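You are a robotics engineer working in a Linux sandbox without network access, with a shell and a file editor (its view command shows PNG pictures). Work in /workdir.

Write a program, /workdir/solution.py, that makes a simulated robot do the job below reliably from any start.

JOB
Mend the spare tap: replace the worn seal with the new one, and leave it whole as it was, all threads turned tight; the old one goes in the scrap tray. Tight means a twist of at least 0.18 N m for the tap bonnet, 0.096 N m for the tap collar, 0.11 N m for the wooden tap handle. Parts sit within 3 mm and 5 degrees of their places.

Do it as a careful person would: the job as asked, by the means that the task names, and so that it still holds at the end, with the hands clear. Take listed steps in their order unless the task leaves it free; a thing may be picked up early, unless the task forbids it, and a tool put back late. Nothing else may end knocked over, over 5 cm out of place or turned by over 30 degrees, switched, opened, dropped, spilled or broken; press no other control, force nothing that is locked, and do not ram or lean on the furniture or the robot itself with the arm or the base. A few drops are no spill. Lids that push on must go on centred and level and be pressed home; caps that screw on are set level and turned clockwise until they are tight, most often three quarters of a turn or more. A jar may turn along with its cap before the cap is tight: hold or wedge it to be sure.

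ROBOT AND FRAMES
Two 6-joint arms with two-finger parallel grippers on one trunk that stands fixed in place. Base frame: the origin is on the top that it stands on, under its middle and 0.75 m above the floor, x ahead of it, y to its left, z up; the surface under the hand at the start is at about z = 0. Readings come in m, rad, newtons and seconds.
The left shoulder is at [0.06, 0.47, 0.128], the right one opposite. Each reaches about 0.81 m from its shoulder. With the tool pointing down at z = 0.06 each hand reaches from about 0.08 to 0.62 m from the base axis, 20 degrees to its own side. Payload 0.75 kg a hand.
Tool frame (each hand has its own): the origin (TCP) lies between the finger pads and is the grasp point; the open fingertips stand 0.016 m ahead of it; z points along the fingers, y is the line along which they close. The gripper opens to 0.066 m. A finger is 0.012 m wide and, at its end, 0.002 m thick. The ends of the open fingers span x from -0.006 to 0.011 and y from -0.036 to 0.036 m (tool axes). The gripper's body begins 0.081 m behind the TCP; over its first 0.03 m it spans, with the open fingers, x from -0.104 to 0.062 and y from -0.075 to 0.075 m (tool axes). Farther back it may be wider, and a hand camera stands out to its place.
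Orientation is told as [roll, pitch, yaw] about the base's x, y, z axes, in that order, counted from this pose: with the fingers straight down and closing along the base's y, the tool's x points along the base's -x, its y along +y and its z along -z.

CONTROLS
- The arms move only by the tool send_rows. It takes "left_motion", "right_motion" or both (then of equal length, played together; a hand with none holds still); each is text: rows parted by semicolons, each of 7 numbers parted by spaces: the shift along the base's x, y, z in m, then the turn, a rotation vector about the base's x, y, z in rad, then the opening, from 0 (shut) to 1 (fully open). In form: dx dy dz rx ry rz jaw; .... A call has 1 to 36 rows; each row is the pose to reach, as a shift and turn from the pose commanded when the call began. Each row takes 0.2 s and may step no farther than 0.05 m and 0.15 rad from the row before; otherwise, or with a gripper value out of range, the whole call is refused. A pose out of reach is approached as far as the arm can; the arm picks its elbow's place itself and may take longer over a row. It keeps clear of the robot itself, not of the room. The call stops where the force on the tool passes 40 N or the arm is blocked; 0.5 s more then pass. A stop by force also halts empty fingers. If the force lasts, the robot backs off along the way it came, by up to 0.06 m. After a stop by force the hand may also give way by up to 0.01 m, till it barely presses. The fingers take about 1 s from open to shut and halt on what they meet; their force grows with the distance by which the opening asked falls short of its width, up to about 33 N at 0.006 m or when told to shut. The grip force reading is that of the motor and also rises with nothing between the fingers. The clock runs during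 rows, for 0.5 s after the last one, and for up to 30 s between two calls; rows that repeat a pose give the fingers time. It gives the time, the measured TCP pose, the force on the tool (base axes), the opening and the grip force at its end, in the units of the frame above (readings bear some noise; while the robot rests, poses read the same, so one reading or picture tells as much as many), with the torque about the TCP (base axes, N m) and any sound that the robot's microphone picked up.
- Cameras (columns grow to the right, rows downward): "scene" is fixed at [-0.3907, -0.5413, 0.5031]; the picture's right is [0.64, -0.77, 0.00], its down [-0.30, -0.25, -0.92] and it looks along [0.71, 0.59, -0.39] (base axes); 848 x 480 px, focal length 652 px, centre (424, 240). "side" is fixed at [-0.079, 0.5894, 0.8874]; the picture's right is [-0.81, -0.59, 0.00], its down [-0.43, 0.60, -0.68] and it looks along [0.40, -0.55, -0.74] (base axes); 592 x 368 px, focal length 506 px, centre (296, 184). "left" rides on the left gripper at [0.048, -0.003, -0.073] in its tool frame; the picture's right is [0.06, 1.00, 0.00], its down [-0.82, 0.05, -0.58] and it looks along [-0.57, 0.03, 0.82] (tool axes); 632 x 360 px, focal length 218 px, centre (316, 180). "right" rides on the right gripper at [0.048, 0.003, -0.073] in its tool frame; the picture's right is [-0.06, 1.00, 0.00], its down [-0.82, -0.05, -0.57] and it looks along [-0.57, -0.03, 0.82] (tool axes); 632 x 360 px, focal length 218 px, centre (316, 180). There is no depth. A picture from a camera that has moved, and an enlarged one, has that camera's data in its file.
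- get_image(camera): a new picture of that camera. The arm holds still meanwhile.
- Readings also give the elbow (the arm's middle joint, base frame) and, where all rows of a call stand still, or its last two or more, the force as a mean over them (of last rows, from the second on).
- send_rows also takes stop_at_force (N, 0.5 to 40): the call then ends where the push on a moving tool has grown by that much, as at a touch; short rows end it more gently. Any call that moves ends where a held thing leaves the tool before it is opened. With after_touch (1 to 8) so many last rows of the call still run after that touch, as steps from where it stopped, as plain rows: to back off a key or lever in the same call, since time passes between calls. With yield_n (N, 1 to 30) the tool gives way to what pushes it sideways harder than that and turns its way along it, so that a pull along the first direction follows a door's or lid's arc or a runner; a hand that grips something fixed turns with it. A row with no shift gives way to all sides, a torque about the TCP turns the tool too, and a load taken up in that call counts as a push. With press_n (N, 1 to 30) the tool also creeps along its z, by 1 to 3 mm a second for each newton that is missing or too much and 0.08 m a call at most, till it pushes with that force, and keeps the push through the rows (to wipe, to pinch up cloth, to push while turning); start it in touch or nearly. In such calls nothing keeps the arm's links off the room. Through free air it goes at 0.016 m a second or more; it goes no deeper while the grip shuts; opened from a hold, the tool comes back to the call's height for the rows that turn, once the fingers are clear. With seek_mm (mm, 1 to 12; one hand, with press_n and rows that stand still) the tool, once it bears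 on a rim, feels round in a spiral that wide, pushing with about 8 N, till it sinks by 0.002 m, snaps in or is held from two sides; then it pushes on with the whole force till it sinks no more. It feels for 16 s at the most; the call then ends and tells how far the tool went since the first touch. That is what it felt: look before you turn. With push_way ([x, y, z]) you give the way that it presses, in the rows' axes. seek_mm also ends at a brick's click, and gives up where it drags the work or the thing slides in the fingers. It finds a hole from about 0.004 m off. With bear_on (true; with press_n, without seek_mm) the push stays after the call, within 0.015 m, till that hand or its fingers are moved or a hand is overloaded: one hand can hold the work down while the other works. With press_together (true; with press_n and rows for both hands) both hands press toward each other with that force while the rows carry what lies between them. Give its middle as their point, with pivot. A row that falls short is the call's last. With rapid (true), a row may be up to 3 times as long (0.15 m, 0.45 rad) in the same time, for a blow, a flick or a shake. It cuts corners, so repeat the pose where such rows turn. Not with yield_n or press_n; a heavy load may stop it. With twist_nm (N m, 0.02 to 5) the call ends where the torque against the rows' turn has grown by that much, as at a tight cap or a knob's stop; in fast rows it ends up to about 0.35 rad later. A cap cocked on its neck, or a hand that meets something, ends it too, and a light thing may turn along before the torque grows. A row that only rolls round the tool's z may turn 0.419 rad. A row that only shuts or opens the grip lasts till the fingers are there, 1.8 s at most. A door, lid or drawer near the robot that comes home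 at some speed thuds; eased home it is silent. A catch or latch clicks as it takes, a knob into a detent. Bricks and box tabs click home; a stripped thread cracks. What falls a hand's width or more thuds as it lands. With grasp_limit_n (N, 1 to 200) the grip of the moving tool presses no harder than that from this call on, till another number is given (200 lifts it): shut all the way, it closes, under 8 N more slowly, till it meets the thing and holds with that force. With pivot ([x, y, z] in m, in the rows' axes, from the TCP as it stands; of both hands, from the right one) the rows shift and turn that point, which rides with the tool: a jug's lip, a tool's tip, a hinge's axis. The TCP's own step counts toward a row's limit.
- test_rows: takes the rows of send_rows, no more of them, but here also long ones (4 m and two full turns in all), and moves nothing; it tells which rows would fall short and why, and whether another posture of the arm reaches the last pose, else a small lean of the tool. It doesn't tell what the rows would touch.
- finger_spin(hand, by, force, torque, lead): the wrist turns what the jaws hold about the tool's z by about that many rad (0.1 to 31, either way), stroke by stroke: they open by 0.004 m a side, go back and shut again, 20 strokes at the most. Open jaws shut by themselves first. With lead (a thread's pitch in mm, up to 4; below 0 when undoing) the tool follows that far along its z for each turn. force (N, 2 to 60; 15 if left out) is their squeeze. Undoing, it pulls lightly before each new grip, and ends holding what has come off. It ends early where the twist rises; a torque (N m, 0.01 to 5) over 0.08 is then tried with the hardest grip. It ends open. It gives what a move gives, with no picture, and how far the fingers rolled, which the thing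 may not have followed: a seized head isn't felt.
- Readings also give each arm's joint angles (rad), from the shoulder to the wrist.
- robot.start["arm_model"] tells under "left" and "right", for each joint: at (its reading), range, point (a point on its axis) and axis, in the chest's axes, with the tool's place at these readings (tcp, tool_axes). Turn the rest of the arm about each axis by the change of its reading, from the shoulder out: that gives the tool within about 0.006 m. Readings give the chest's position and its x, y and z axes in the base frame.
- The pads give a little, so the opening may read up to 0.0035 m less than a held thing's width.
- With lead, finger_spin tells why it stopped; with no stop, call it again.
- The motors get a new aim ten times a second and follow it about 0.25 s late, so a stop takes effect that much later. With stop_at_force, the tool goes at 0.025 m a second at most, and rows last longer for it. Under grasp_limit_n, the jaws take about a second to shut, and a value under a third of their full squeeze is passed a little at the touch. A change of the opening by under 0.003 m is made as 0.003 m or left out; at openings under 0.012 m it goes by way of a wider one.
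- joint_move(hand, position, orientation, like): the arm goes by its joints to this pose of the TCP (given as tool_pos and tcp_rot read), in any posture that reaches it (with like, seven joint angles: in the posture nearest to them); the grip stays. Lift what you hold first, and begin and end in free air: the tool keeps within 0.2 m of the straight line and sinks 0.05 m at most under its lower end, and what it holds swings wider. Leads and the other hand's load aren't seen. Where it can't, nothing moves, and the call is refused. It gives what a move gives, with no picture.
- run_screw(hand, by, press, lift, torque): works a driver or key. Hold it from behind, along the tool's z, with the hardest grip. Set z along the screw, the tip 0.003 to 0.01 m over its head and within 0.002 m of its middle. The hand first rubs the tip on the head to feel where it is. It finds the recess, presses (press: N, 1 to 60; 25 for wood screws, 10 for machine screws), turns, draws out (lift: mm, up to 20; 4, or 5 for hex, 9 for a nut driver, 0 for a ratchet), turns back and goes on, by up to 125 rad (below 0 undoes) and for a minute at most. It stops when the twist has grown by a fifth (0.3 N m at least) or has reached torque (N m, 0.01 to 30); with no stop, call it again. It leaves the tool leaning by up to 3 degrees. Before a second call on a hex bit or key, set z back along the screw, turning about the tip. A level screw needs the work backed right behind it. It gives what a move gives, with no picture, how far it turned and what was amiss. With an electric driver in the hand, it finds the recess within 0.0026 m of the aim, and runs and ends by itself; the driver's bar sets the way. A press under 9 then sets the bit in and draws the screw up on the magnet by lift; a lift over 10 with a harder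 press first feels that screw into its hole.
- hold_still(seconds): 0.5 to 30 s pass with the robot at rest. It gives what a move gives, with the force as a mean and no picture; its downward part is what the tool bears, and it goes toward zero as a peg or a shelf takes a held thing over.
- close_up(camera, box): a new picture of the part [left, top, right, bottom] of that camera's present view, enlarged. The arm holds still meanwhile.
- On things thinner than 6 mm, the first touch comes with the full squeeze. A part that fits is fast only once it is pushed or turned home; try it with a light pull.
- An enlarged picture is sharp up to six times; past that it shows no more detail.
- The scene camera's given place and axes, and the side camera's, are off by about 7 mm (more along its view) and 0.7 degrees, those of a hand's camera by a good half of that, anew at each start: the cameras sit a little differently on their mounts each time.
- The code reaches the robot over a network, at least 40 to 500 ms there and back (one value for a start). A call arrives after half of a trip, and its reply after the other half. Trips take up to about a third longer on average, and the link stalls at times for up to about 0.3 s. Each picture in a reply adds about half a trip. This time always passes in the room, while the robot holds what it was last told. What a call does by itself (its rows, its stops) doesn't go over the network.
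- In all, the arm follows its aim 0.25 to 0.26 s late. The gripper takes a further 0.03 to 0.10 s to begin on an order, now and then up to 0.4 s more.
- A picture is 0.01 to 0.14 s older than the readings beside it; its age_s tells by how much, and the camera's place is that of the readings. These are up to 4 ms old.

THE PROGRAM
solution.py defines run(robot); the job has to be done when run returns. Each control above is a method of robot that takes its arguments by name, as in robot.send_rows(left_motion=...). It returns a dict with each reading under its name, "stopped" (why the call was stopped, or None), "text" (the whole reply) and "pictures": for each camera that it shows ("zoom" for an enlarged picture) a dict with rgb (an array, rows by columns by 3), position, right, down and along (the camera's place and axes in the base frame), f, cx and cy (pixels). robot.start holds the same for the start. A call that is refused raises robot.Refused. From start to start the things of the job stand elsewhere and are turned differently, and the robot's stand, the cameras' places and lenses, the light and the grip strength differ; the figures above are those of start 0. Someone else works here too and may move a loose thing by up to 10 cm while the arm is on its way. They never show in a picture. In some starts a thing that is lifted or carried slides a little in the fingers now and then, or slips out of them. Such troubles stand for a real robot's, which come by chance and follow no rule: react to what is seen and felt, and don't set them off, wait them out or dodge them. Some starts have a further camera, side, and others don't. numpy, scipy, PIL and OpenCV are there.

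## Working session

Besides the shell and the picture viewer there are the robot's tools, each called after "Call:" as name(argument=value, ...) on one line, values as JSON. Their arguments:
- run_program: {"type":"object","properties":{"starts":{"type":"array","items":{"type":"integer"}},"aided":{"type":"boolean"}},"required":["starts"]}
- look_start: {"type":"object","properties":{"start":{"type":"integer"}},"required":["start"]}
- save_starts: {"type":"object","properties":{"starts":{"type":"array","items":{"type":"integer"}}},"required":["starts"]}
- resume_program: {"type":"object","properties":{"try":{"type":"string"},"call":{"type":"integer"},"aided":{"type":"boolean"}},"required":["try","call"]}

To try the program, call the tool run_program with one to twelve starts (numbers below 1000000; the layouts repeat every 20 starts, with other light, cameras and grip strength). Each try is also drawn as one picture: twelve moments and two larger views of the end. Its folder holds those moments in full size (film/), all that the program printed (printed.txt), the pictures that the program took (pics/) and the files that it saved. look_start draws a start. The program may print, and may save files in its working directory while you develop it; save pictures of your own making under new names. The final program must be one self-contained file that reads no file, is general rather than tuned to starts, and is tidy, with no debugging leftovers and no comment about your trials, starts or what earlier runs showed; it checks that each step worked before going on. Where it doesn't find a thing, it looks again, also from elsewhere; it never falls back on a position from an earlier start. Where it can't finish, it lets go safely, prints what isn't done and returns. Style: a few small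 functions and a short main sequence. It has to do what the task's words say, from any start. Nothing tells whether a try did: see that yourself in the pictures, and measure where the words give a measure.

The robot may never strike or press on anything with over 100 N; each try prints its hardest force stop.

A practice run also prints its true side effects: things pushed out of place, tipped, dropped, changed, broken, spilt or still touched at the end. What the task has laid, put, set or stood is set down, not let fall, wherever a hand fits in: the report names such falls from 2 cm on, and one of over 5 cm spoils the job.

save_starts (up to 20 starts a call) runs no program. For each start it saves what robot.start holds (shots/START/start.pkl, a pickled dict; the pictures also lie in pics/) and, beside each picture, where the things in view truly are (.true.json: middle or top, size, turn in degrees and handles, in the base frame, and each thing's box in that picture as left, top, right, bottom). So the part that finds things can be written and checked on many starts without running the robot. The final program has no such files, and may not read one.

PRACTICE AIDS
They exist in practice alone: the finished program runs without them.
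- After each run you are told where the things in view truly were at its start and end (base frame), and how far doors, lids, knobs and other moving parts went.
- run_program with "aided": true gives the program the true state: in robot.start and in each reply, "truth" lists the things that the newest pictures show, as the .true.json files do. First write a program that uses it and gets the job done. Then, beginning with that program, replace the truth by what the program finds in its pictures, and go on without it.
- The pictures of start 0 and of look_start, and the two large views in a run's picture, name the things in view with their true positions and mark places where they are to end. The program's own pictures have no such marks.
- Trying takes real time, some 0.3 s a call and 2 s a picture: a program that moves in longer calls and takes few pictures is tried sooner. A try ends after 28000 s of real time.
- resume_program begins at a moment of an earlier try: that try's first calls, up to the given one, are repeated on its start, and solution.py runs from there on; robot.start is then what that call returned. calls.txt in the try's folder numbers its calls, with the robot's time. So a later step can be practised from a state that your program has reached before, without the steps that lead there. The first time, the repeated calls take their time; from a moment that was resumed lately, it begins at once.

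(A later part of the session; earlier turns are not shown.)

```bash
cd /workdir && wc -l dev/*.py && cat dev/job.py
```

```text
  108 dev/ba.py
   33 dev/ba2.py
   44 dev/ba3.py
    7 dev/c.py
   82 dev/calib.py
  251 dev/core.py
  108 dev/dbg.py
   28 dev/exp.py
   24 dev/fault.py
  662 dev/job.py
   23 dev/lib0.py
   89 dev/maps.py
   15 dev/moves.py
   62 dev/off.py
    8 dev/res.py
   26 dev/stances.py
    9 dev/sv.py
   85 dev/vision.py
 1664 total


@dataclass(eq=False)
class Part:
    """Shape is a turned profile and its visible rims, in mm. Seat is the height of its foot on the tap, grasp that of the
    fingertips over its foot, room the opening that passes it freely, twist the torque it is tightened with, and bore the
    radius of a rim that only its underside has."""
    name: str
    shape: tuple
    seat: float
    grasp: float
    width: float
    room: float
    thread: float = 0.0
    pitch: float = 0.0
    twist: float = 0.0
    bore: float = 0.0


RING = [(11.25, 0), (11.25, 5.6), (10.95, 6)], [(10.95, 6), (4.6, 6)]
TAP = ([(10, 96), (10, 104), (10.8, 104), (10.8, 111), (10.3, 112), (3.75, 112), (3.75, 130), (4, 130), (4, 138),
        (3, 139.5), (3, 150.8), (2, 152)], [(10.3, 112), (2, 152)])
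WORN = Part("worn seal", RING, 0.112, 0.002, 0.0225, 0.042)
SEAL = Part("new seal", RING, 0.112, 0.0015, 0.0225, 0.042)
WASHER = Part("washer", RING, 0.118, 0.001, 0.0225, 0.042)
BONNET = Part("bonnet", ([(16.7, 0), (16.7, 17), (15.8, 18), (16, 21), (15.3, 22)], [(15.3, 22), (4.75, 22)]),
              0.106, 0.004, 0.034, 0.052, thread=0.0045, pitch=0.0015, twist=0.32, bore=0.012)
COLLAR = Part("collar", ([(11.7, 0), (11.7, 11), (11.25, 12)], [(11.25, 12), (4.4, 12)]),
              0.134, 0.002, 0.024, 0.044, thread=0.00375, pitch=0.00125, twist=0.18, bore=0.0054)
HANDLE = Part("handle", ([(9.6, 0), (9.6, 12), (10.05, 20), (11.6, 40), (13.4, 60), (14.5, 72), (15, 80), (13.8, 87), (7.9, 93)],
                         [(7.9, 93), (9.6, 12)]), 0.146, 0.024, 0.029, 0.064, thread=0.0045, pitch=0.001, twist=0.2)
# Edges of the tap's body and of the plate that carries it; x points from the stem to that plate.
STAND = wire([(61, -40, 11), (61, -23, 100), (45, -12, 85), (-30, -11, 85), (-42, -6, 52), (-42, 6, 52), (-30, 11, 85), (45, 12, 85),
              (50, 23, 100), (50, 40, 11), (50, -40, 11), (50, -23, 100), (50, -12, 110), (50, 12, 110), (61, 23, 100), (61, 40, 11)])
# Boxes round the shut hand, open to the rear: least and greatest x, greatest y and z in the tool's frame.
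HAND = np.array([(-8, 14, 6, 16), (-17, 22, 14, -8), (-25, 30, 21, -28), (0, 62, 12, -45), (-35, 30, 76, -76), (-116, 0, 23, -104)]) / 1000
STEM_TOP, TRAVEL, HIGH, STROKE = 0.152, 0.205, 0.3, 2.5
SEEN, FOUND, ATTEMPTS = 0.2, 0.28, 10


class Worker(Arm):
    """An arm with what it knows of the things, in its own frame. The list of parts on the tap is shared."""

    def __init__(self, robot, side, stack):
        super().__init__(robot, side)
        self.stack = stack
        self.places = {}            # foot and axes of each part that has been set down
        self.tap = self.facing = self.tray = None
        self.level = np.inf         # height of the table under the tap
        self.first = self.ground = self.red = None
        self.held = None            # foot and axes of the part in the hand, in the tool's frame
        self.near = None            # where the hand was when the present step last went wrong
        self.attempt = 0
        self.tried = []             # closing directions that have failed on the present part


def stacked(parts):
    """The shape of the tap with these parts on it."""
    profile, rims = TAP
    for part in parts:
        own, own_rims = ([(r, z + 1000 * part.seat) for r, z in points] for points in part.shape)
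        (_, low), (_, high) = own[0], own[-1]
        radii, heights = np.transpose(profile)
        below = [p for p in profile if p[1] < low] + [(np.interp(low - 0.01, heights, radii), low)]
        above = [p for p in profile if p[1] > high]
        profile = below + own + [(np.interp(high + 0.01, heights, radii), high)] * bool(above) + above
        rims = rims + own_rims
    return profile, rims


def lying(own):
    return abs(own[2, 2]) < 0.95


def tipped(yaw, tilt=np.pi / 2):
    return rot(yaw * UP) @ rot([0, tilt, 0])


def rest_on(part, place, own):
    """The foot of a part that rests with its middle over a place."""
    half = half_way(part.shape)
    return place + (part.width / 2 * norm(own[:2, 2]) + half * abs(own[2, 2])) * UP - half * own[:, 2]


# Moving about

def yaw_of(axes):
    return np.arctan2(-axes[0, 1], axes[1, 1])


def level(arm):
    return upright(yaw_of(arm.pose()[1]))


def tilted(yaw, lean):
    return rot(-lean * heading(yaw + np.pi / 2)) @ upright(yaw)


def drawn_back(place, axes):
    """Where a leaning hand gets to when it backs out along its fingers."""
    return place - np.clip(TRAVEL - place[2], 0, 0.12) * axes[:, 2] * (axes[2, 2] > -0.99)


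def follow(arm, poses):
    for pose in poses:
        if norm(arm.off(*pose)) > 0.015:
            arm.go(*pose)


def rise(arm):
    """Back out, go up to the height for travelling and unwind the wrist."""
    place, axes = arm.pose()
    back = drawn_back(place, axes)
    follow(arm, [(back, axes), (at(back, max(back[2], TRAVEL)), axes)])
    if abs(arm.wrist()) > 1 and axes[2, 2] < -0.99:
        arm.roll(0)


def route(arm, place, axes):
    """Poses that swing round close to the shoulder, reach out, and come in along the fingers."""
    now, height, end = arm.pose()[0], max(place[2], TRAVEL), drawn_back(place, axes)
    poses = [(at(end, height), axes), (end, axes), (place, axes)]
    if abs(arm.bearing(now) - arm.bearing(place)) < 0.3 and norm(arm.off(place, axes)[3:]) < 1:
        return poses
    return [(at(arm.shoulder + 0.25 * heading(angle), height), upright(angle)) for angle in map(arm.bearing, (now, place))] + poses


def travel(arm, place, axes):
    rise(arm)
    follow(arm, route(arm, place, axes))


def home(arm):
    travel(arm, at(arm.shoulder + [0.22, 0, 0], HIGH + 0.02), upright(0))


def slide(arm, place, axes, step=0.004, way=UP, slack=0.003):
    """Go along a straight way in short corrected steps, to its end or to a stop within some slack of it."""
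    for _ in range(40):
        twist = arm.off(place, axes)
        far = twist[:3] @ way
        blocked = arm.blocked(far * way)
        if abs(far) < (slack if blocked else 0.001):
            return
        if blocked:
            break
        twist[:3] += (np.clip(far, -step, step) - far) * way
        arm.nudge(twist, lean=0)
    raise Trouble("something is in the way")


def strain(arm, place, axes):
    """How hard it is for the arm to get to a pose: too far off, or with the tool in line with the forearm."""
    wrist, back = np.array([place, drawn_back(place, axes)]) - 0.2 * axes[:, 2] - arm.shoulder
    slope = np.arcsin(unit(wrist)[2]) - np.arccos(min(norm(wrist) / 0.606, 1))
    forearm = np.cos(slope) * unit(at(wrist, 0)) + np.sin(slope) * UP
    return 100 * max(norm(wrist) - 0.55, norm(back) - 0.55, 0) + 3 * max(0.4 - np.arccos(forearm @ axes[:, 2]), 0)


def obstacles(arm):
    """Points along the tap, its stand and the parts that have been set down."""
    points = [arm.tap + STAND @ arm.facing.T, arm.tap + wire([(0, 0, 70), (0, 0, 148)])]
    for part, (foot, own) in arm.places.items():
        points.append(np.linspace(foot, foot + 2 * half_way(part.shape) * own[:, 2], 6))
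    return np.concatenate(points)


def crowding(points, part, place, axes):
    """A cost that grows as the hand, coming in along its fingers to a pose, gets near some points."""
    (x, y, z), (back, front, side, ahead) = ((points - place) @ axes).T[..., None], HAND.T
    gap = np.max([back - x, x - front, abs(y) - side - part.room / 2 * (ahead > -0.04), z - ahead], 0).min()
    return 100 * max(0.022 - gap, 0) if gap > 0.002 else np.inf


def cheapest(arm, options):
    """Of some options (cost, tool axes, places to go to), the axes and places of the cheapest that the arm can follow."""
    rise(arm)
    for cost, axes, places in sorted(options, key=lambda option: option[0])[:150]:
        if cost < np.inf and arm.reaches(route(arm, places[0], axes) + [(place, axes) for place in places[1:]]):
            return axes, places
    raise Trouble("the hand cannot get there")


# Finding things

def enlarged(arm, shape, guess, span, own=STANDING):
    radii, heights = np.transpose(shape[0]) / 1000
    return arm.look(guess + heights[:, None] * own[:, 2], radii.max() + span)


def sight(arm, shape, guess, span=0.004, depth=0.0, own=STANDING, earlier=()):
    """Where a shape is near a guess, from an enlarged picture."""
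    place, _, score = fit([enlarged(arm, shape, guess, span, own), *earlier], shape, guess, [span, span, depth], own)
    if score < SEEN:
        raise Trouble("not seen where it should be")
    return place


def overlook(arm, shape, guess, span):
    """Two enlarged pictures of a place, from high up and from two sides. After a failure the sides change."""
    target, views = guess + half_way(shape) * UP, []
    reach, bearing = max(norm((target - arm.shoulder)[:2]) - 0.15, 0.2), arm.sign * min(arm.sign * arm.bearing(target), 1.25)
    for side in np.array([-0.06, 0.06]) + arm.sign * (0, 0, -0.12, 0.1)[arm.attempt % 4]:
        eye = at(arm.shoulder + reach * heading(bearing + side / max(reach, 0.3)), HIGH + 0.01)
        along = unit(target - 0.015 * heading(bearing) - eye)
        across = unit(np.cross(heading(bearing), along))
        arm.go(eye, np.c_[np.cross(across, along), across, along])
        views.append(enlarged(arm, shape, guess, span))
    return views


def colour_fits(arm, view, part, foot, own=STANDING):
    """Set against the table, the collar and handle are brownish; of the rings, one is red, one light and one dark."""
    rim = 0.0102 * heading(np.linspace(0, 2 * np.pi, 40)) @ own.T + foot + (half_way(part.shape) - 0.0015) * own[:, 2]
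    colours, table = sample(view.rgb, view.pixel(rim)[None])[0], table_colour(arm, arm.ground)
    red, brown = np.percentile((tint(colours) - tint(table)) @ [[1, 1], [-1, 0], [0, -1]], 80, axis=0)
    light = np.percentile(colours[:, 1], 60) > min(1.12 * table[1], 235)
    if part.thread:
        return (brown > 0.55) == (part is not BONNET)
    return part is (SEAL if red > 0.44 else WASHER if light else WORN)


def find_tap(arm, part):
    """Find the tap and, if a step has gone wrong, see whether the part is on it."""
    rest = [other for other in arm.stack if other is not part]
    for guess in [arm.tap] * (arm.tap is not None) + dark_plates(arm, arm.ground):
        views = overlook(arm, stacked(rest + [part]), guess, 0.035)
        place, _, score = max((fit(views, stacked(parts), guess, [0.035, 0.035, 0.006]) for parts in (rest, rest + [part])),
                              key=lambda found: found[2])
        if score > FOUND - 0.02:
            seat = place + (part.seat + part.thread / 2) * UP
            foot, _, score = fit(views, part.shape, seat, [0.002, 0.002, 0.006 + part.thread / 2])
            on = score > FOUND and abs(foot - seat)[2] < 0.003 + part.thread / 2 and colour_fits(arm, views[0], part, foot)
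            if arm.near is not None:
                arm.stack[:] = rest + [part] * bool(on)
            return at(place, place[2] if np.isinf(arm.level) else arm.level)
    raise Trouble("the tap is not to be seen")


def upside_down(views, part, foot):
    """Whether the upper end of a standing part shows the rim of its underside."""
    rim = foot + 2 * half_way(part.shape) * UP + part.bore * heading(np.linspace(0, 2 * np.pi, 60))
    return part.bore and np.mean([wire_match(view, edge_field(view, 0.9), rim) for view in views]) > 0.52


def stance(views, part, guess, span):
    """Foot, axes and score of a part near a place on the table: standing, on its head, on its side or propped up."""
    foot, own, score = fit(views, part.shape, guess + 0.012 * UP, [span, span, 0.016])
    if score > FOUND and upside_down(views, part, foot):
        return foot + 2 * half_way(part.shape) * UP, DOWN, max(score, 0.6)
    if score > 0.6:
        return foot, own, score
    tilts = [np.pi / 2] if part is HANDLE else [np.pi / 2, 1.0, 0.5]
    sides = [tipped(yaw, tilt) for yaw in np.linspace(0, 2 * np.pi, 24, endpoint=False) for tilt in tilts]
    fits = [fit(views, part.shape, rest_on(part, guess + 0.005 * UP, side), [span, span, 0.009], side, 0.1) for side in sides]
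    place, side, _ = max(fits, key=lambda pose: pose[2])
    place, side, match = fit(views, part.shape, place, [0.002] * 3, side, 0.1)
    return (place, side, match - 0.1) if match - 0.1 > score else (foot, own, score)


def find_loose(arm, part):
    """Look closely at the small things that are new on the table, or red, till one of them is the part."""
    score = arm.red if part is SEAL else new_specks(arm.first, arm.ground, 0.4 * part.width)
    for place, _ in arm.places.values():
        score = score * (away(place) > 0.022)
    if arm.near is not None:
        score = score * (0.1 * arm.attempt + np.exp(-away(arm.near) / 0.12))
    guesses = [(guess, max(0.02, 1.2 * half_way(part.shape))) for guess in peaks(score * (away(arm.shoulder) < 0.68), 5)]
    best = None, None, FOUND + 0.08
    home(arm)
    for guess, span in guesses + [(at(arm.near, 0), 0.05)] if arm.near is not None else guesses:
        views = overlook(arm, part.shape, guess, span + half_way(part.shape))
        foot, own, match = stance(views, part, guess, span)
        if match > best[2] and colour_fits(arm, views[0], part, foot, own):
            best = foot, own, match
        if best[2] > 0.55:
            break
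    if best[0] is None:
        raise Trouble("not found")
    return best[:2]


def take_stock(arm, part):
    """Map the arm's half of the table, and forget where the part was unless it is on the tap."""
    shots = sweep(arm)
    if arm.first is None:
        calibrate(arm, shots)
    views = [arm.view(*shot) for shot in shots]
    arm.ground, arm.red = ground_map(views, 0.006), red_specks(views)
    if arm.first is None:
        arm.first = arm.ground
    if part is WORN:
        arm.tray = yellow_tray(arm, views)
    if part in arm.places:
        arm.near = arm.places.pop(part)[0]
    arm.tap = find_tap(arm, part)
    fields = [edge_field(view, 1.1) for view in views]
    arm.facing = max((rot(yaw * UP) for yaw in np.arange(0, 2 * np.pi, 0.05)),
                     key=lambda own: sum(wire_match(*seen, arm.tap + STAND @ own.T) for seen in zip(views, fields)))


def free_spot(arm, part):
    """A bare place in front of the shoulder. The tall handle stands farther out, clear of the hand's way to the rest."""
    room = clearance(arm, arm.ground)
    for other, (place, _) in arm.places.items():
        room = np.minimum(room, away(place) - 0.09 * (HANDLE in (part, other)))
    wish = arm.shoulder + [0.44 if part is HANDLE else 0.28, 0, 0]
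    return peaks(np.minimum(room, 0.07) - 0.1 * away(wish))[0]


# Taking parts

def grasp_place(part, foot, axes, own=STANDING):
< truncated lines 334-336 >
...own) else (half, part.grasp - half)
    return foot + along * own[:, 2] + height * UP - axes @ (FINGERTIPS + [corner, 0, 0])


def askew(own):
    """The lean of the tool that would stand a part upright, given its axes in the tool's frame."""
    return np.arctan2(-own[0, 2], -own[2, 2])


def stations(arm, part, foot, axes, own, side):
    """Two places to look at a part from, and the one to grasp it at. The standing handle is met from the side."""
    place = grasp_place(part, foot, axes, own)
    if part is HANDLE and not lying(own):
        return place + 0.05 * at(axes[:, 0], 0) + 0.085 * UP, place + 0.05 * at(axes[:, 0], 0) + 0.03 * UP, place
    back = (STEM_TOP + 0.014 - part.seat) * UP if part in arm.stack else -0.04 * axes[:, 2]
    return place + back + 0.015 * unit(back) + 0.045 * side * axes[:, 1], place + back, place


def grasps(arm, part, foot, own):
    """The ways to take a part, with costs for what is hard for the arm, near to other things or tried before."""
    bearing, free, points = arm.bearing(foot), clearance(arm, arm.ground), obstacles(arm)
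    turns, leans = np.linspace(-2.8, 2.8, 29), [-0.6, -0.4, -0.2, 0, 0.2, 0.4, 0.55, 0.7]
    if part in arm.stack:
        turns, leans = [0], np.arange(0, 0.75, 0.05) if part is WORN else [0]
    elif lying(own):
        turns = np.angle(complex(*own[:2, 2]) * np.array([1, -1]) / np.exp(1j * bearing)).clip(-2.85, 2.85)
    tips = FINGERTIPS + [(x, side * (part.room / 2 + y), 0) for x in (-0.006, 0.006) for y in (-0.003, 0.004) for side in (-1, 1)]
    for turn, lean, side in itertools.product(turns, leans, (1, -1)):
        axes = tilted(bearing + turn, lean)
        places = stations(arm, part, foot, axes, own, side)
        cost = 0.05 * abs(turn) + 0.5 * abs(askew(axes.T @ own)) + strain(arm, places[2] + 0.05 * UP, axes)
        cost += sum(0.25 * ((side * axes[:, 1] @ old + 1) / 2) ** 6 + 0.25 * (axes[:, 1] @ old) ** 8 for old in arm.tried)
        if part not in arm.stack:
            cost += max(crowding(points, part, place, axes) for place in (places[0], places[2], places[2] + 0.012 * UP))
            cost += (under(free, places[2] + tips @ axes.T) == 0).mean() + 0.1 * (under(free, places[2][None] - 0.1 * axes.T) == 0).mean()
        yield cost, axes, places


def centre(arm, part, foot, axes, own):
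    """Bring the open fingers round a part, and return where it is."""
    for _ in range(4):
        arm.settle(grasp_place(part, foot, axes, own), axes, within=0.0009)
        foot = sight(arm, part.shape, foot, 0.004, 0.002 if part.thread else 0, own)
        if norm(arm.off(grasp_place(part, foot, axes, own), axes)[:3] * [1, 1, 0.6]) < 0.0013:
            break
    return foot


def clasp(arm, part, foot, axes, own=STANDING):
    """Centre the fingers on a part and shut them; afresh if the hand has crept up or down meanwhile."""
    for _ in range(3):
        arm.grip(part.width + 0.01)
        foot = centre(arm, part, foot, axes, own)
        arm.grip(0)
        if lying(own) or abs(arm.off(grasp_place(part, foot, axes, own), axes)[2]) < (0.004 if part.thread else 0.002):
            break
    arm.relax()
    place, axes = arm.pose()
    arm.held = (foot - place) @ axes, axes.T @ own
    return foot


def approach(arm, part, foot, own):
    """Choose how to take a part, look at it from two places and bring the fingers round it."""
    mounted = part in arm.stack
    axes, places = cheapest(arm, grasps(arm, part, foot, own))
    _, hover, grasp = places - foot
    arm.tried.append(axes[:, 1] * np.copysign(1, (places[0] - places[1]) @ axes[:, 1] + 1e-6))
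    arm.grip(part.room)
    travel(arm, places[0], axes)
    if mounted:
        foot = sight(arm, stacked(arm.stack), arm.tap, 0.028, 0.008) + part.seat * UP
    foot = sight(arm, part.shape, foot, 0.003 if mounted else 0.014, 0.006, own)
    aside = enlarged(arm, part.shape, foot, 0.004, own)
    arm.go(foot + hover, axes)
    foot = sight(arm, part.shape, foot, 0.005, 0.005, own, [aside])
    if part is HANDLE and not lying(own):
        hover = at(hover, grasp[2])
    arm.settle(foot + hover, axes, within=0.002)
    if mounted or part is HANDLE and not lying(own):
        arm.go(foot + grasp, axes, pace=0.015)
    else:
        slide(arm, foot + grasp - 0.002 * axes[:, 2], axes, 0.007, axes[:, 2], 0.008 if lying(own) else 0.003)
    return foot, axes


def comes_away(arm):
    """Whether the held part follows a light pull."""
    height = arm.pose()[0][2]
    arm.send([np.zeros(6)] * 14, press_n=2, push_way=[0, 0, 1])
    return arm.pose()[0][2] > height + 0.0015


def unscrew(arm, part, foot):
    """Turn a part off stroke by stroke. The push on it keeps the loose stand from sliding."""
    lead, risen = part.pitch * STROKE / np.pi, foot[2] - part.seat - arm.tap[2]
    for stroke in range(1, 12):
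        arm.grip(part.width + 0.01)
        arm.roll(STROKE, about=FINGERTIPS[0])
        foot = clasp(arm, part, foot, level(arm)) + lead * UP
        arm.roll(-STROKE, about=FINGERTIPS[0], wait=3, press_n=6)
        if risen + stroke * lead > part.thread and comes_away(arm):
            return
    raise Trouble("it does not come off")


def lift_off(arm, axes):
    """Draw the held part up till its foot is clear of the stem."""
    place, now = arm.pose()
    slide(arm, place + max(arm.tap[2] + STEM_TOP + 0.008 - (place + now @ arm.held[0])[2], 0) * UP, axes)


def pick(arm, part):
    """Take a part off the tap, or up from where it lies."""
    mounted = part in arm.stack
    foot, own = (arm.tap + part.seat * UP, STANDING) if mounted else arm.places.pop(part, None) or find_loose(arm, part)
    foot, axes = approach(arm, part, foot, own)
    if mounted and part.thread:
        arm.level = min(arm.level, foot[2] - part.seat)
        arm.tap = at(foot, arm.level)
        unscrew(arm, part, foot)
        axes = level(arm)
    else:
        foot = clasp(arm, part, foot, axes, own)
    if mounted:
        lift_off(arm, axes)
        arm.stack.remove(part)
    else:
        slide(arm, grasp_place(part, foot, axes, own) + 0.012 * UP, axes)
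    arm.tried.clear()


# Putting parts down

def in_hand(arm, part):
    """See how the part sits between the fingers now. The handle, if it lay on its side, may have swung round them."""
    place, axes = arm.pose()
    foot, own = place + axes @ arm.held[0], axes @ arm.held[1]
    view, angles = enlarged(arm, part.shape, foot, 0.008, own), [0]
    if part is HANDLE and abs(askew(arm.held[1])) > 0.3:
        angles = np.linspace(-0.45, 0.45, 7)
    fits = [fit([view], part.shape, place + swing @ (foot - place), [0.007] * 3, swing @ own, 0.04 * (part is HANDLE))
            for swing in rot(np.outer(angles, axes[:, 1]))]
    foot, own, score = max(fits, key=lambda found: found[2])
    if score > FOUND:
        arm.held = (foot - place) @ axes, axes.T @ own
    return score > FOUND


def touch_down(arm):
    """Lower the hand till a second light push gets it no farther."""
    for _ in range(4):
        height = arm.pose()[0][2]
        arm.shift(-0.026 * UP, pace=0.002, stop_at_force=5)
        if arm.pose()[0][2] > height - 0.0015:
            return


def righting_lean(arm, part):
    """The lean of the tool at which the held part, let go, settles on its foot; or else on its side, as a first half turn."""
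    tilt, slack = askew(arm.held[1]), max(np.arctan2(part.width / 2, half_way(part.shape)) - 0.5, 0)
    lean = tilt - np.clip(tilt, -slack, slack)
    if part is HANDLE or -0.65 < lean < 0.85:
        return lean, True
    return np.clip(tilt - np.sign(tilt) * np.pi / 2, -0.6, 0.8), False


def resting_place(arm, part, spot, axes):
    """Where the TCP is when the held part touches down at a spot."""
    (radii, heights), slope = np.transpose(part.shape[0]) / 1000, (axes @ arm.held[1])[2, 2]
    return spot + (radii * np.sqrt(max(1 - slope ** 2, 0)) - heights * slope).max() * UP - axes @ arm.held[0]


def landings(arm, part, spot):
    """The ways to set the held part down at a spot, with their costs."""
    points = obstacles(arm)
    for turn in np.linspace(-2.8, 2.8, 29):
        axes = tilted(arm.bearing(spot) + turn, righting_lean(arm, part)[0])
        place = resting_place(arm, part, spot, axes)
        yield 0.05 * abs(turn) + strain(arm, place, axes) + crowding(points, part, place, axes), axes, [place + 0.04 * UP, place]


def set_down(arm, part, spot):
    """Set the held part down at a spot, and return its foot and axes as they are seen then."""
    axes, places = cheapest(arm, landings(arm, part, spot))
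    travel(arm, places[0], axes)
    in_hand(arm, part)
    lean, stands = righting_lean(arm, part)
    axes = tilted(yaw_of(axes), lean)
    if part is HANDLE:
        axes = rot(np.cross(axes @ arm.held[1][:, 2], UP)) @ axes
    arm.settle(resting_place(arm, part, spot, axes) + 0.012 * UP, axes, within=0.002)
    touch_down(arm)
    place, axes = arm.pose()
    if (place - resting_place(arm, part, spot, axes))[2] > 0.009:
        raise Trouble("something lies where it was to go")
    arm.grip(part.width + 0.014)
    arm.grip(part.room)
    length = axes @ arm.held[1][:, 2]
    own = STANDING if stands else tipped(np.arctan2(length[1], length[0]))
    middle = at(place + axes @ arm.held[0] + half_way(part.shape) * length, spot[2])
    return sight(arm, part.shape, rest_on(part, middle, own), 0.014, 0.007, own), own


def park(arm, part):
    arm.places[part] = set_down(arm, part, free_spot(arm, part))


def check_tray(arm, place, radius):
    """From over a place in the tray, no bare table may show round it."""
    travel(arm, at(place, TRAVEL), upright(arm.bearing(place)))
    view, points = arm.look(), place + radius * heading(np.linspace(0, 2 * np.pi, 60))
    colours = sample(view.rgb, view.pixel(points)[None])[0]
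    if (bare(colours, table_colour(arm, arm.ground)) & view.shows(points)).mean() > 0.1:
        raise Trouble("the tray is not where it was")


def scrap(arm, part):
    check_tray(arm, arm.tray, 0.04)
    check_tray(arm, set_down(arm, part, arm.tray)[0], 0.02)


def lower_on(arm, part):
    """Thread the held part over the stem, down to its seat or to where its thread begins."""
    over, bearing = arm.tap + (STEM_TOP + 0.01) * UP, arm.bearing(arm.tap)
    travel(arm, grasp_place(part, over + 0.01 * UP, upright(bearing)) - 0.04 * heading(bearing), upright(bearing))
    arm.roll(-STROKE)
    axes, shape = level(arm), stacked(arm.stack)
    arm.settle(grasp_place(part, over, axes) - 0.022 * axes[:, 0], axes, within=0.002)
    arm.tap = sight(arm, shape, sight(arm, shape, arm.tap, 0.016), 0.002)
    if not in_hand(arm, part) or abs(askew(arm.held[1])) > 0.07:
        raise Trouble("it has turned in the fingers")
    held = axes @ arm.held[0]
    arm.settle(arm.tap + (STEM_TOP + 0.008) * UP - held, axes, within=0.002)
    arm.settle(arm.tap + (STEM_TOP + 0.003) * UP - held, axes, within=0.0005)
    end = arm.tap + (part.seat + part.thread + 0.001) * UP - held
    try:
        slide(arm, end, axes, 0.003)
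    except Trouble:
        if not arm.holds():
            raise
        arm.send([np.zeros(6)] * 2, press_n=5, seek_mm=2)
        slide(arm, at(arm.pose()[0], end[2]), axes, 0.003)


def turn_in(arm, part, pace):
    """One clockwise stroke under a light push. True once the part resists with its full twist."""
    while arm.wrist() < STROKE - 0.1:
        arm.roll(min(arm.wrist() + 32 * pace, STROKE), pace=pace, about=FINGERTIPS[0], wait=3, press_n=5, twist_nm=0.1)
        twists = []
        while (twists or arm.stopped) and len(twists) < 14 and arm.wrist() < STROKE + 0.3:
            arm.send([np.r_[0, 0, 0, 0.025 * arm.aim]])
            twists.append(arm.get("torque")[2])
            if len(twists) > 1 and np.mean(twists[-2:]) > part.twist:
                return True
    return False


def screw_on(arm, part):
    lead, foot = part.pitch * STROKE / np.pi, arm.tap + (part.seat + part.thread) * UP
    for stroke in range(1, 10):
        if turn_in(arm, part, 0.3 if (stroke + 1) * lead < part.thread else 0.07):
            return
        if stroke == 1 and comes_away(arm):
            raise Trouble("its thread does not take")
        arm.grip(part.width + 0.01)
        arm.roll(-STROKE, about=FINGERTIPS[0])
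        foot = clasp(arm, part, foot - lead * UP, level(arm))
    raise Trouble("it does not get tight")


def mount(arm, part):
    for _ in range(3):
        if abs(askew(arm.held[1])) > 0.07:
            park(arm, part)
            pick(arm, part)
    lower_on(arm, part)
    if part.thread:
        screw_on(arm, part)
    arm.grip(part.width + 0.014)
    seat = arm.tap + part.seat * UP
    if sight(arm, part.shape, seat, depth=part.thread)[2] > seat[2] + 0.002:
        raise Trouble("it is not down on its seat")
    arm.stack.append(part)
    arm.grip(part.room)


# The job

def let_go(arm, part):
    """Empty the hand: what is fast on the tap stays there, anything else is set down. Then draw the arm back."""
    if arm.holds():
        place, axes = arm.pose()
        foot = place + axes @ FINGERTIPS - part.grasp * UP - arm.tap
        if norm(foot[:2]) > 0.04 or not 0.09 < foot[2] < STEM_TOP + 0.004:
            park(arm, part)
        elif comes_away(arm):
            lift_off(arm, axes)
            park(arm, part)
    arm.grip(part.room)
    home(arm)


def persist(arm, step, part):
    """Carry a step out; if it goes wrong, empty the hand, see where everything is now, and begin it again."""
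    arm.near = None
    for arm.attempt in range(ATTEMPTS):
        try:
            if arm.attempt:
                let_go(arm, part)
            if arm.attempt or arm.first is None:
                take_stock(arm, part)
            pick(arm, part)
            step(arm, part)
            return True
        except (Trouble, arm.robot.Refused) as trouble:
            print(f"{part.name}: {trouble}")
            if arm.pose()[0][2] < HIGH - 0.04:
                arm.near = arm.pose()[0]
    return False


def finish(arm, part):
    """Get an arm out of the way with an empty hand."""
    for _ in range(3):
        try:
            return let_go(arm, part)
        except (Trouble, arm.robot.Refused) as trouble:
            print(f"{arm.side} arm: {trouble}")


def run(robot):
    stack = [WORN, WASHER, BONNET, COLLAR, HANDLE]
    left, right = Worker(robot, "left", stack), Worker(robot, "right", stack)
    steps = [(right, park, part) for part in (HANDLE, COLLAR, BONNET, WASHER)] + [(left, scrap, WORN)]
    steps += [(right, mount, part) for part in (SEAL, WASHER, BONNET, COLLAR, HANDLE)]
    finish(left, WORN)
    finish(right, HANDLE)
    while steps:
        arm, step, part = steps[0]
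        left.tap = right.tap
        if not persist(arm, step, part):
            print("Not done:", "; ".join(f"{step.__name__} the {part.name}" for _, step, part in steps))
            return finish(arm, part)
        steps.pop(0)
        if not steps or steps[0][0] is not arm:
            finish(arm, part)
```

```bash
cd /workdir && cat dev/core.py dev/vision.py
```

```text
import itertools
from dataclasses import dataclass

import cv2
import numpy as np
from scipy.optimize import least_squares
from scipy.spatial.transform import Rotation

UP = np.array([0., 0., 1.])
DOWN = np.diag([-1., 1., -1.])
STANDING = np.eye(3)
FINGERTIPS = np.array([0.0034, 0, 0.016])
SPAN = 0.066
JOINTS = [0, 1, 3, 4, 5, 6]
LEAN = 0.014
GAIN, EXTRA = 0.8, 0.8
LAG = np.array([1.5, 11.5, 6.0]) / 1000


class Trouble(Exception):
    """A step did not work."""


def rot(vector):
    return Rotation.from_rotvec(vector).as_matrix()


def vec(matrix):
    return Rotation.from_matrix(matrix).as_rotvec()


def norm(v):
    return np.linalg.norm(v, axis=-1)


def unit(v):
    return v / (norm(v)[..., None] + 1e-12)


def at(place, z):
    return np.array([place[0], place[1], z])


def heading(angle):
    return np.stack([np.cos(angle), np.sin(angle), 0 * angle], -1)


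def upright(yaw):
    return rot(yaw * UP) @ DOWN


def camera_axes(picture):
    return Rotation.from_matrix(np.array([picture[k] for k in ("right", "down", "along")]).T).as_matrix()


class View:
    def __init__(self, picture, place=None, axes=None):
        self.rgb, self.f = picture["rgb"], picture["f"]
        self.centre = np.array([picture["cx"], picture["cy"]]) - 0.5
        self.place = np.array(picture["position"]) if place is None else place
        self.axes = camera_axes(picture) if axes is None else axes

    def pixel(self, points):
        seen = (points - self.place) @ self.axes
        return seen[..., :2] / np.maximum(seen[..., 2:], 1e-3) * self.f + self.centre

    def ray(self, pixel):
        flat = (np.asarray(pixel) - self.centre) / self.f
        return np.concatenate([flat, np.ones_like(flat[..., :1])], -1) @ self.axes.T

    def on_level(self, pixel, z):
        ray = self.ray(pixel)
        return self.place + ray * (z - self.place[2]) / np.minimum(ray[..., 2:], -1e-3)

    def scale(self, point):
        return self.f / ((point - self.place) @ self.axes[:, 2])

    def shows(self, points):
        """Which points lie in the picture and are not hidden by the fingers."""
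        pixels, (place, axes) = self.pixel(points), self.tool
        eye, rays = (self.place - place) @ axes, (points - self.place) @ axes
        _, y, z = np.moveaxis(eye + rays * eye[0] / np.maximum(-rays[..., :1], eye[0]), -1, 0)
        hidden = (abs(y) > self.gap / 2) & (z < 0.035)
        return ((pixels > 0) & (pixels < np.array(self.rgb.shape[1::-1]) - 1)).all(-1) & ~hidden

    def box(self, points, margin):
        """The part of the picture that holds some points, with a margin in m around them."""
        size, pixels = np.array(self.rgb.shape[1::-1]), self.pixel(points)
        room = margin * self.scale(points)[:, None]
        low, high = (pixels - room).min(0), (pixels + room).max(0)
        half = size * np.clip(((high - low) / size).max() / 2, 1 / 12, 1 / 2)
        middle = np.clip((low + high) / 2, half, size - half)
        return [int(round(v)) for v in (*(middle - half), *(middle + half))]


class Arm:
    def __init__(self, robot, side):
        self.robot, self.side, self.reply = robot, side, robot.start
        self.model = robot.start["arm_model"][side]
        self.chest = np.array(robot.start["chest position"])
        self.shoulder = self.chest + self.model["point"][1]
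        self.errors = np.zeros(13)
        self.lead = np.zeros(3)
        self.stopped = ""
        self.sign = 1 if side == "right" else -1
        self.jaw = 1.0
        self.aim = -UP
        self.picture = robot.start["pictures"][side]
        place, axes = self.reading()
        self.mount = axes.T @ (self.picture["position"] - place), axes.T @ camera_axes(self.picture)

    def get(self, name):
        return np.array(self.reply[f"{self.side}_{name}"])

    def reading(self):
        return self.get("tool_pos"), Rotation.from_euler("xyz", self.get("tcp_rot")).as_matrix() @ DOWN

    def jacobian(self):
        turn, shift, columns = np.eye(3), np.zeros(3), []
        change = self.get("joint angles") - self.model["at"]
        for k in JOINTS:
            axis, point = np.array(self.model["axis"][k]), self.chest + self.model["point"][k]
            columns.append([*np.cross(turn @ axis, self.get("tool_pos") - turn @ point - shift), *turn @ axis])
            step = rot(axis * change[k])
            turn, shift = turn @ step, shift + turn @ (point - step @ point)
        return np.array(columns).T

    def corrected(self, place, axes, jacobian):
        sag = np.cross(UP, axes[:, 2]) @ jacobian[3:] * [0, 0, 0, 1, 1, 0]
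        twist = jacobian @ (self.errors[:6] + self.errors[12] * sag)
        return place + twist[:3], rot(twist[3:]) @ axes

    def pose(self):
        return self.corrected(*self.reading(), self.jacobian())

    def camera(self, place, axes):
        return place + axes @ (self.mount[0] + self.errors[6:9]), axes @ self.mount[1] @ rot(self.errors[9:12])

    def view(self, picture, jacobian):
        axes = camera_axes(picture) @ self.mount[1].T
        tool = self.corrected(picture["position"] - axes @ self.mount[0], axes, jacobian)
        view = View(picture, *self.camera(*tool))
        view.tool, view.gap = tool, self.get("finger_gap")
        return view

    def look(self, points=None, margin=0.0):
        if points is None:
            picture = self.picture = self.robot.get_image(camera=self.side)["pictures"][self.side]
        else:
            box = View(self.picture, *self.camera(*self.pose())).box(points, margin)
            picture = self.robot.close_up(camera=self.side, box=box)["pictures"]["zoom"]
        return self.view(picture, self.jacobian())

    def motion(self, rows):
        return {self.side + "_motion": "; ".join(" ".join(f"{v:.5f}" for v in (*row, self.jaw)) for row in rows)}

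    def reaches(self, poses):
        """Whether the arm can follow some poses, turning the short way from each to the next."""
        rows = [np.zeros(6)]
        for pose in poses:
            row = self.off(*pose)
            rows.append(min(row, row - 2 * np.pi * np.r_[0, 0, 0, unit(row[3:])], key=lambda way: norm(way - rows[-1])))
        return "fall short" not in self.robot.test_rows(**self.motion(rows))["text"]

    def send(self, rows, **options):
        """Play rows of shift and turn, and keep track of the commanded pose."""
        place, angles = self.get("tool_pos"), self.get("joint angles")
        self.reply = self.robot.send_rows(**self.motion(rows), **options)
        self.stopped = self.reply["stopped"] or ""
        reset = "measured one" in self.stopped or "out of reach" in self.reply["text"]
        self.aim = self.reading()[1][:, 2] if reset else rot(rows[-1][3:]) @ self.aim
        moved = (self.get("joint angles") - angles)[JOINTS[:3]]
        lead = self.lead + self.joint_steps(place + rows[-1][:3] - self.get("tool_pos"))
        sliding = np.clip(np.minimum(abs(moved), np.sign(moved) * (lead - self.lead + moved)) / 0.015, 0, 1)
        lead += sliding * (np.sign(moved) * LAG - lead)
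        if "press_n" in options:
            lead = LAG * np.clip(moved / 0.01, -1, 1)
        self.lead = np.zeros(3) if self.stopped else np.clip(lead, -LAG - 0.01, LAG + 0.01)
        if self.stopped and "asked" not in self.stopped and "seek_mm" not in options:
            raise Trouble(self.stopped.split(": ", 1)[-1].split(";")[0])
        if self.jaw == 0 and not self.holds():
            raise Trouble("the fingers are empty")

    def holds(self):
        return self.jaw == 0 and self.get("finger_gap") > 0.012

    def blocked(self, way):
        return self.get("force") @ unit(way) < -18

    def grip(self, gap):
        self.jaw = gap / SPAN
        self.send([np.zeros(6)])

    def wrist(self):
        return self.get("joint angles")[6]

    def roll(self, to, pace=0.41, about=0.0, wait=0, **options):
        """Roll the wrist to an angle, round a line that lies `about` off the TCP along the tool's x."""
        angle, offset = to - self.wrist(), about * self.pose()[1][:, 0]
        shares = np.r_[[0] * wait, np.linspace(0, 1, int(abs(angle) / pace) + 2)[1:]]
        try:
            self.send([np.r_[offset - rot(s * angle * self.aim) @ offset, s * angle * self.aim] for s in shares], **options)
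        except self.robot.Refused:
            if pace < 0.15:
                raise
            self.roll(to, 0.149, about, min(wait, 1), **options)

    def joint_steps(self, shift):
        return np.linalg.lstsq(self.jacobian()[:3, :3], shift, rcond=0.02)[0]

    def shift(self, shift, turn=(0, 0, 0), pace=0.03, **options):
        twist = np.r_[shift, turn]
        count = int(max(norm(twist[:3]) / pace, norm(twist[3:]) / 0.14)) + 1
        self.send([twist * (k + 1) / count for k in range(count)], **options)

    def off(self, place, axes):
        now, turned = self.pose()
        return np.r_[place - now, vec(axes @ turned.T)]

    def go(self, place, axes, **options):
        self.shift(*np.split(self.off(place, axes), 2), **options)

    def nudge(self, twist, lean=LEAN, **options):
        """A small step. The shoulder sticks most, so it rests where a slight lean of the hand does as well."""
        jacobian, weights = self.jacobian(), np.array([1, 1, 1, 0.01, 0.01, 0.01])
        steps = np.linalg.lstsq(jacobian * weights[:, None] * [1, 0, 1, 1, 1, 1], twist * weights, rcond=1e-4)[0]
        if norm((jacobian @ steps - twist)[3:5]) > lean:
            steps = np.linalg.lstsq(jacobian, twist, rcond=0.01)[0]
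        way, share = np.sign(steps[:3]), np.minimum(abs(steps[:3]) / 0.003, 1)
        extra = way * np.maximum(LAG - way * self.lead, 0) * share - self.lead * (share < 0.01)
        steps = GAIN * steps + EXTRA * np.r_[extra, 0, 0, 0]
        self.shift(*np.split(jacobian @ steps, 2), pace=0.01, **options)

    def relax(self):
        """Bring the command to where the arm is, so that it pushes on nothing."""
        self.shift(*np.split(-self.jacobian()[:, :3] @ self.lead, 2))

    def settle(self, place, axes, within=0.0007, tries=8):
        """Nudge the tool till it is at a pose and at rest, or bears on something."""
        before = self.off(place, axes)
        for _ in range(tries):
            twist = self.off(place, axes)
            resting, before = abs(twist[2] - before[2]) < 2 * within + 0.001, twist
            if resting and norm(twist[:3] * [1, 1, 0.6]) < within and norm(twist[3:5]) < 1.3 * LEAN:
                return
            if self.blocked(twist[:3]):
                return self.relax()
            self.nudge(twist)

    def bearing(self, place):
        return np.arctan2(place[1] - self.shoulder[1], place[0] - self.shoulder[0])


def half_way(shape):
    return (shape[0][0][1] + shape[0][-1][1]) / 2000


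def outline(shape, eye):
    """Short pieces (middles and spans, m) of the edges that a turned shape shows to an eye, in the shape's own frame."""
    profile, rims, eye = np.array(shape[0], float), shape[1], eye * 1000
    toward, far = np.arctan2(eye[1], eye[0]), max(norm(eye[:2]), 1e-6)
    (r, z), (dr, dz) = profile[:-1].T, np.diff(profile, axis=0).T
    grazing = np.arccos(np.clip((r + dr / (dz + 1e-9) * (eye[2] - z)) / far, -1, 1))
    grazing = np.r_[np.pi * (eye[2] < z[0]), grazing, np.pi * (eye[2] > profile[-1, 1])]
    lines = []
    for k, side in itertools.product(range(len(r)), (-1, 1)):
        if 0 < grazing[k + 1] < np.pi:
            radii, heights = np.linspace(profile[k], profile[k + 1], int(dz[k] / 1.5) + 2).T
            lines.append(radii[:, None] * heading(toward + side * grazing[k + 1]) + heights[:, None] * UP)
    arcs = [(*corner, *sorted(grazing[k:k + 2])) for k, corner in enumerate(profile) if tuple(corner) not in rims]
    for (radius, height, first, last), side in itertools.product(arcs + [(*rim, 0, np.pi) for rim in rims], (-1, 1)):
        angles = toward + side * np.linspace(first, last, int((last - first) * radius) + 1)
        lines.append(radius * heading(angles) + height * UP)
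    points = np.concatenate([(line[1:] + line[:-1]) / 2 for line in lines])
    spans = np.concatenate([np.diff(line, axis=0) for line in lines])
    probes = points[:, None] + unit(eye - points)[:, None] * np.geomspace(0.7, 100, 24)[:, None]
    hidden = (norm(probes[..., :2]) < np.interp(probes[..., 2], profile[:, 1], profile[:, 0], 0, 0) - 0.1).any(1)
    return points[~hidden] / 1000, spans[~hidden] / 1000


def edge_field(view, blur):
    """Direction of the colour edges as a doubled angle, weighted by how clear they are."""
    smooth = cv2.GaussianBlur(np.sqrt(view.rgb.astype(np.float32) + 10), (0, 0), blur)
    gx, gy = (cv2.Sobel(smooth, -1, k, 1 - k) * blur / 8 for k in (1, 0))
    field = np.dstack([(gx * gx - gy * gy).sum(2), (2 * gx * gy).sum(2)])
    size = np.sqrt(norm(field))[..., None] + 1e-6
    return (field / size / (size + 0.15)).astype(np.float32)


def sample(image, pixels):
    return cv2.remap(image, pixels.astype(np.float32), None, cv2.INTER_LINEAR)


def edge_match(view, field, shape, poses, axes):
    """How well a shape's outline lies on the edges, from 0 to 1, for poses given as place of its middle and small tilt."""
    middle, half = poses[:, :3].mean(0), half_way(shape)
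    points, spans = outline(shape, (view.place - middle) @ axes + half * UP)
    points, spans = (points - half * UP) @ axes.T, spans @ axes.T
    pixels = view.pixel(middle + points)
    u, v = (view.pixel(middle + points + spans) - pixels).T
    length = np.hypot(u, v) + 1e-9
    weight = view.shows(middle + points) / length
    found = sample(field, view.pixel(poses[:, None, :3] + points + np.cross(poses[:, None, 3:], points)))
    return found.reshape(len(poses), -1) @ (np.c_[v * v - u * u, -2 * u * v] * weight[:, None]).ravel() / (weight @ length ** 2 + 1)


def fit(views, shape, guess, span, axes=STANDING, lean=0.0):
    """Foot, axes and score of a shape that lies within span (x, y, z) of a guess and may be tilted a little from its axes."""
    span, random, half = np.array(span, float), np.random.default_rng(0), half_way(shape)
    step, middle = max(0.001, span.max() / 18, lean * half), guess + half * axes[:, 2]
    counts = 2 * np.ceil(span / step / [1, 1, 2]).astype(int) + 1
    poses = np.stack(np.meshgrid(*map(np.linspace, middle - span, middle + span, counts), 0, 0, 0), -1).reshape(-1, 6)
    for size in np.geomspace(step, 0.0001, 4):
        fields = [edge_field(view, max(0.9, 0.35 * size * view.scale(middle))) for view in views]
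        jitter = np.r_[np.eye(6)[:3] * np.r_[span > 0, 0, 0, 0], np.c_[np.zeros((2, 3)), axes.T[:2]] * lean / step] * size / 2
        for _ in range(3):
            scores = np.mean([edge_match(view, field, shape, poses, axes) for view, field in zip(views, fields)], 0)
            best = poses[np.argsort(-scores)[:12]]
            steps = random.normal(size=(300, 12)) @ (best - best[0]) / 3 + random.normal(size=(300, 5)) @ jitter * random.random((300, 1))
            poses = np.r_[best[:1], best[0] + steps]
            poses[:, :3] = np.clip(poses[:, :3], middle - span - step, middle + span + step)
    axes = rot(best[0, 3:]) @ axes
    return best[0, :3] - half * axes[:, 2], axes, scores.max()


def wire(corners):
    """Points (m) along the line through some corners (mm)."""
    corners = np.array(corners) / 1000
    return np.concatenate([np.linspace(a, b, int(norm(b - a) / 0.004) + 1, endpoint=False) for a, b in zip(corners, corners[1:])])


def wire_match(view, field, points):
    """How well the line through some points lies on the edges."""
    pixels = view.pixel(points)
    u, v = unit(np.gradient(pixels, axis=0)).T
    return ((sample(field, pixels[None])[0] * np.c_[v * v - u * u, -2 * u * v]).sum(1) * view.shows(points)).mean()
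```

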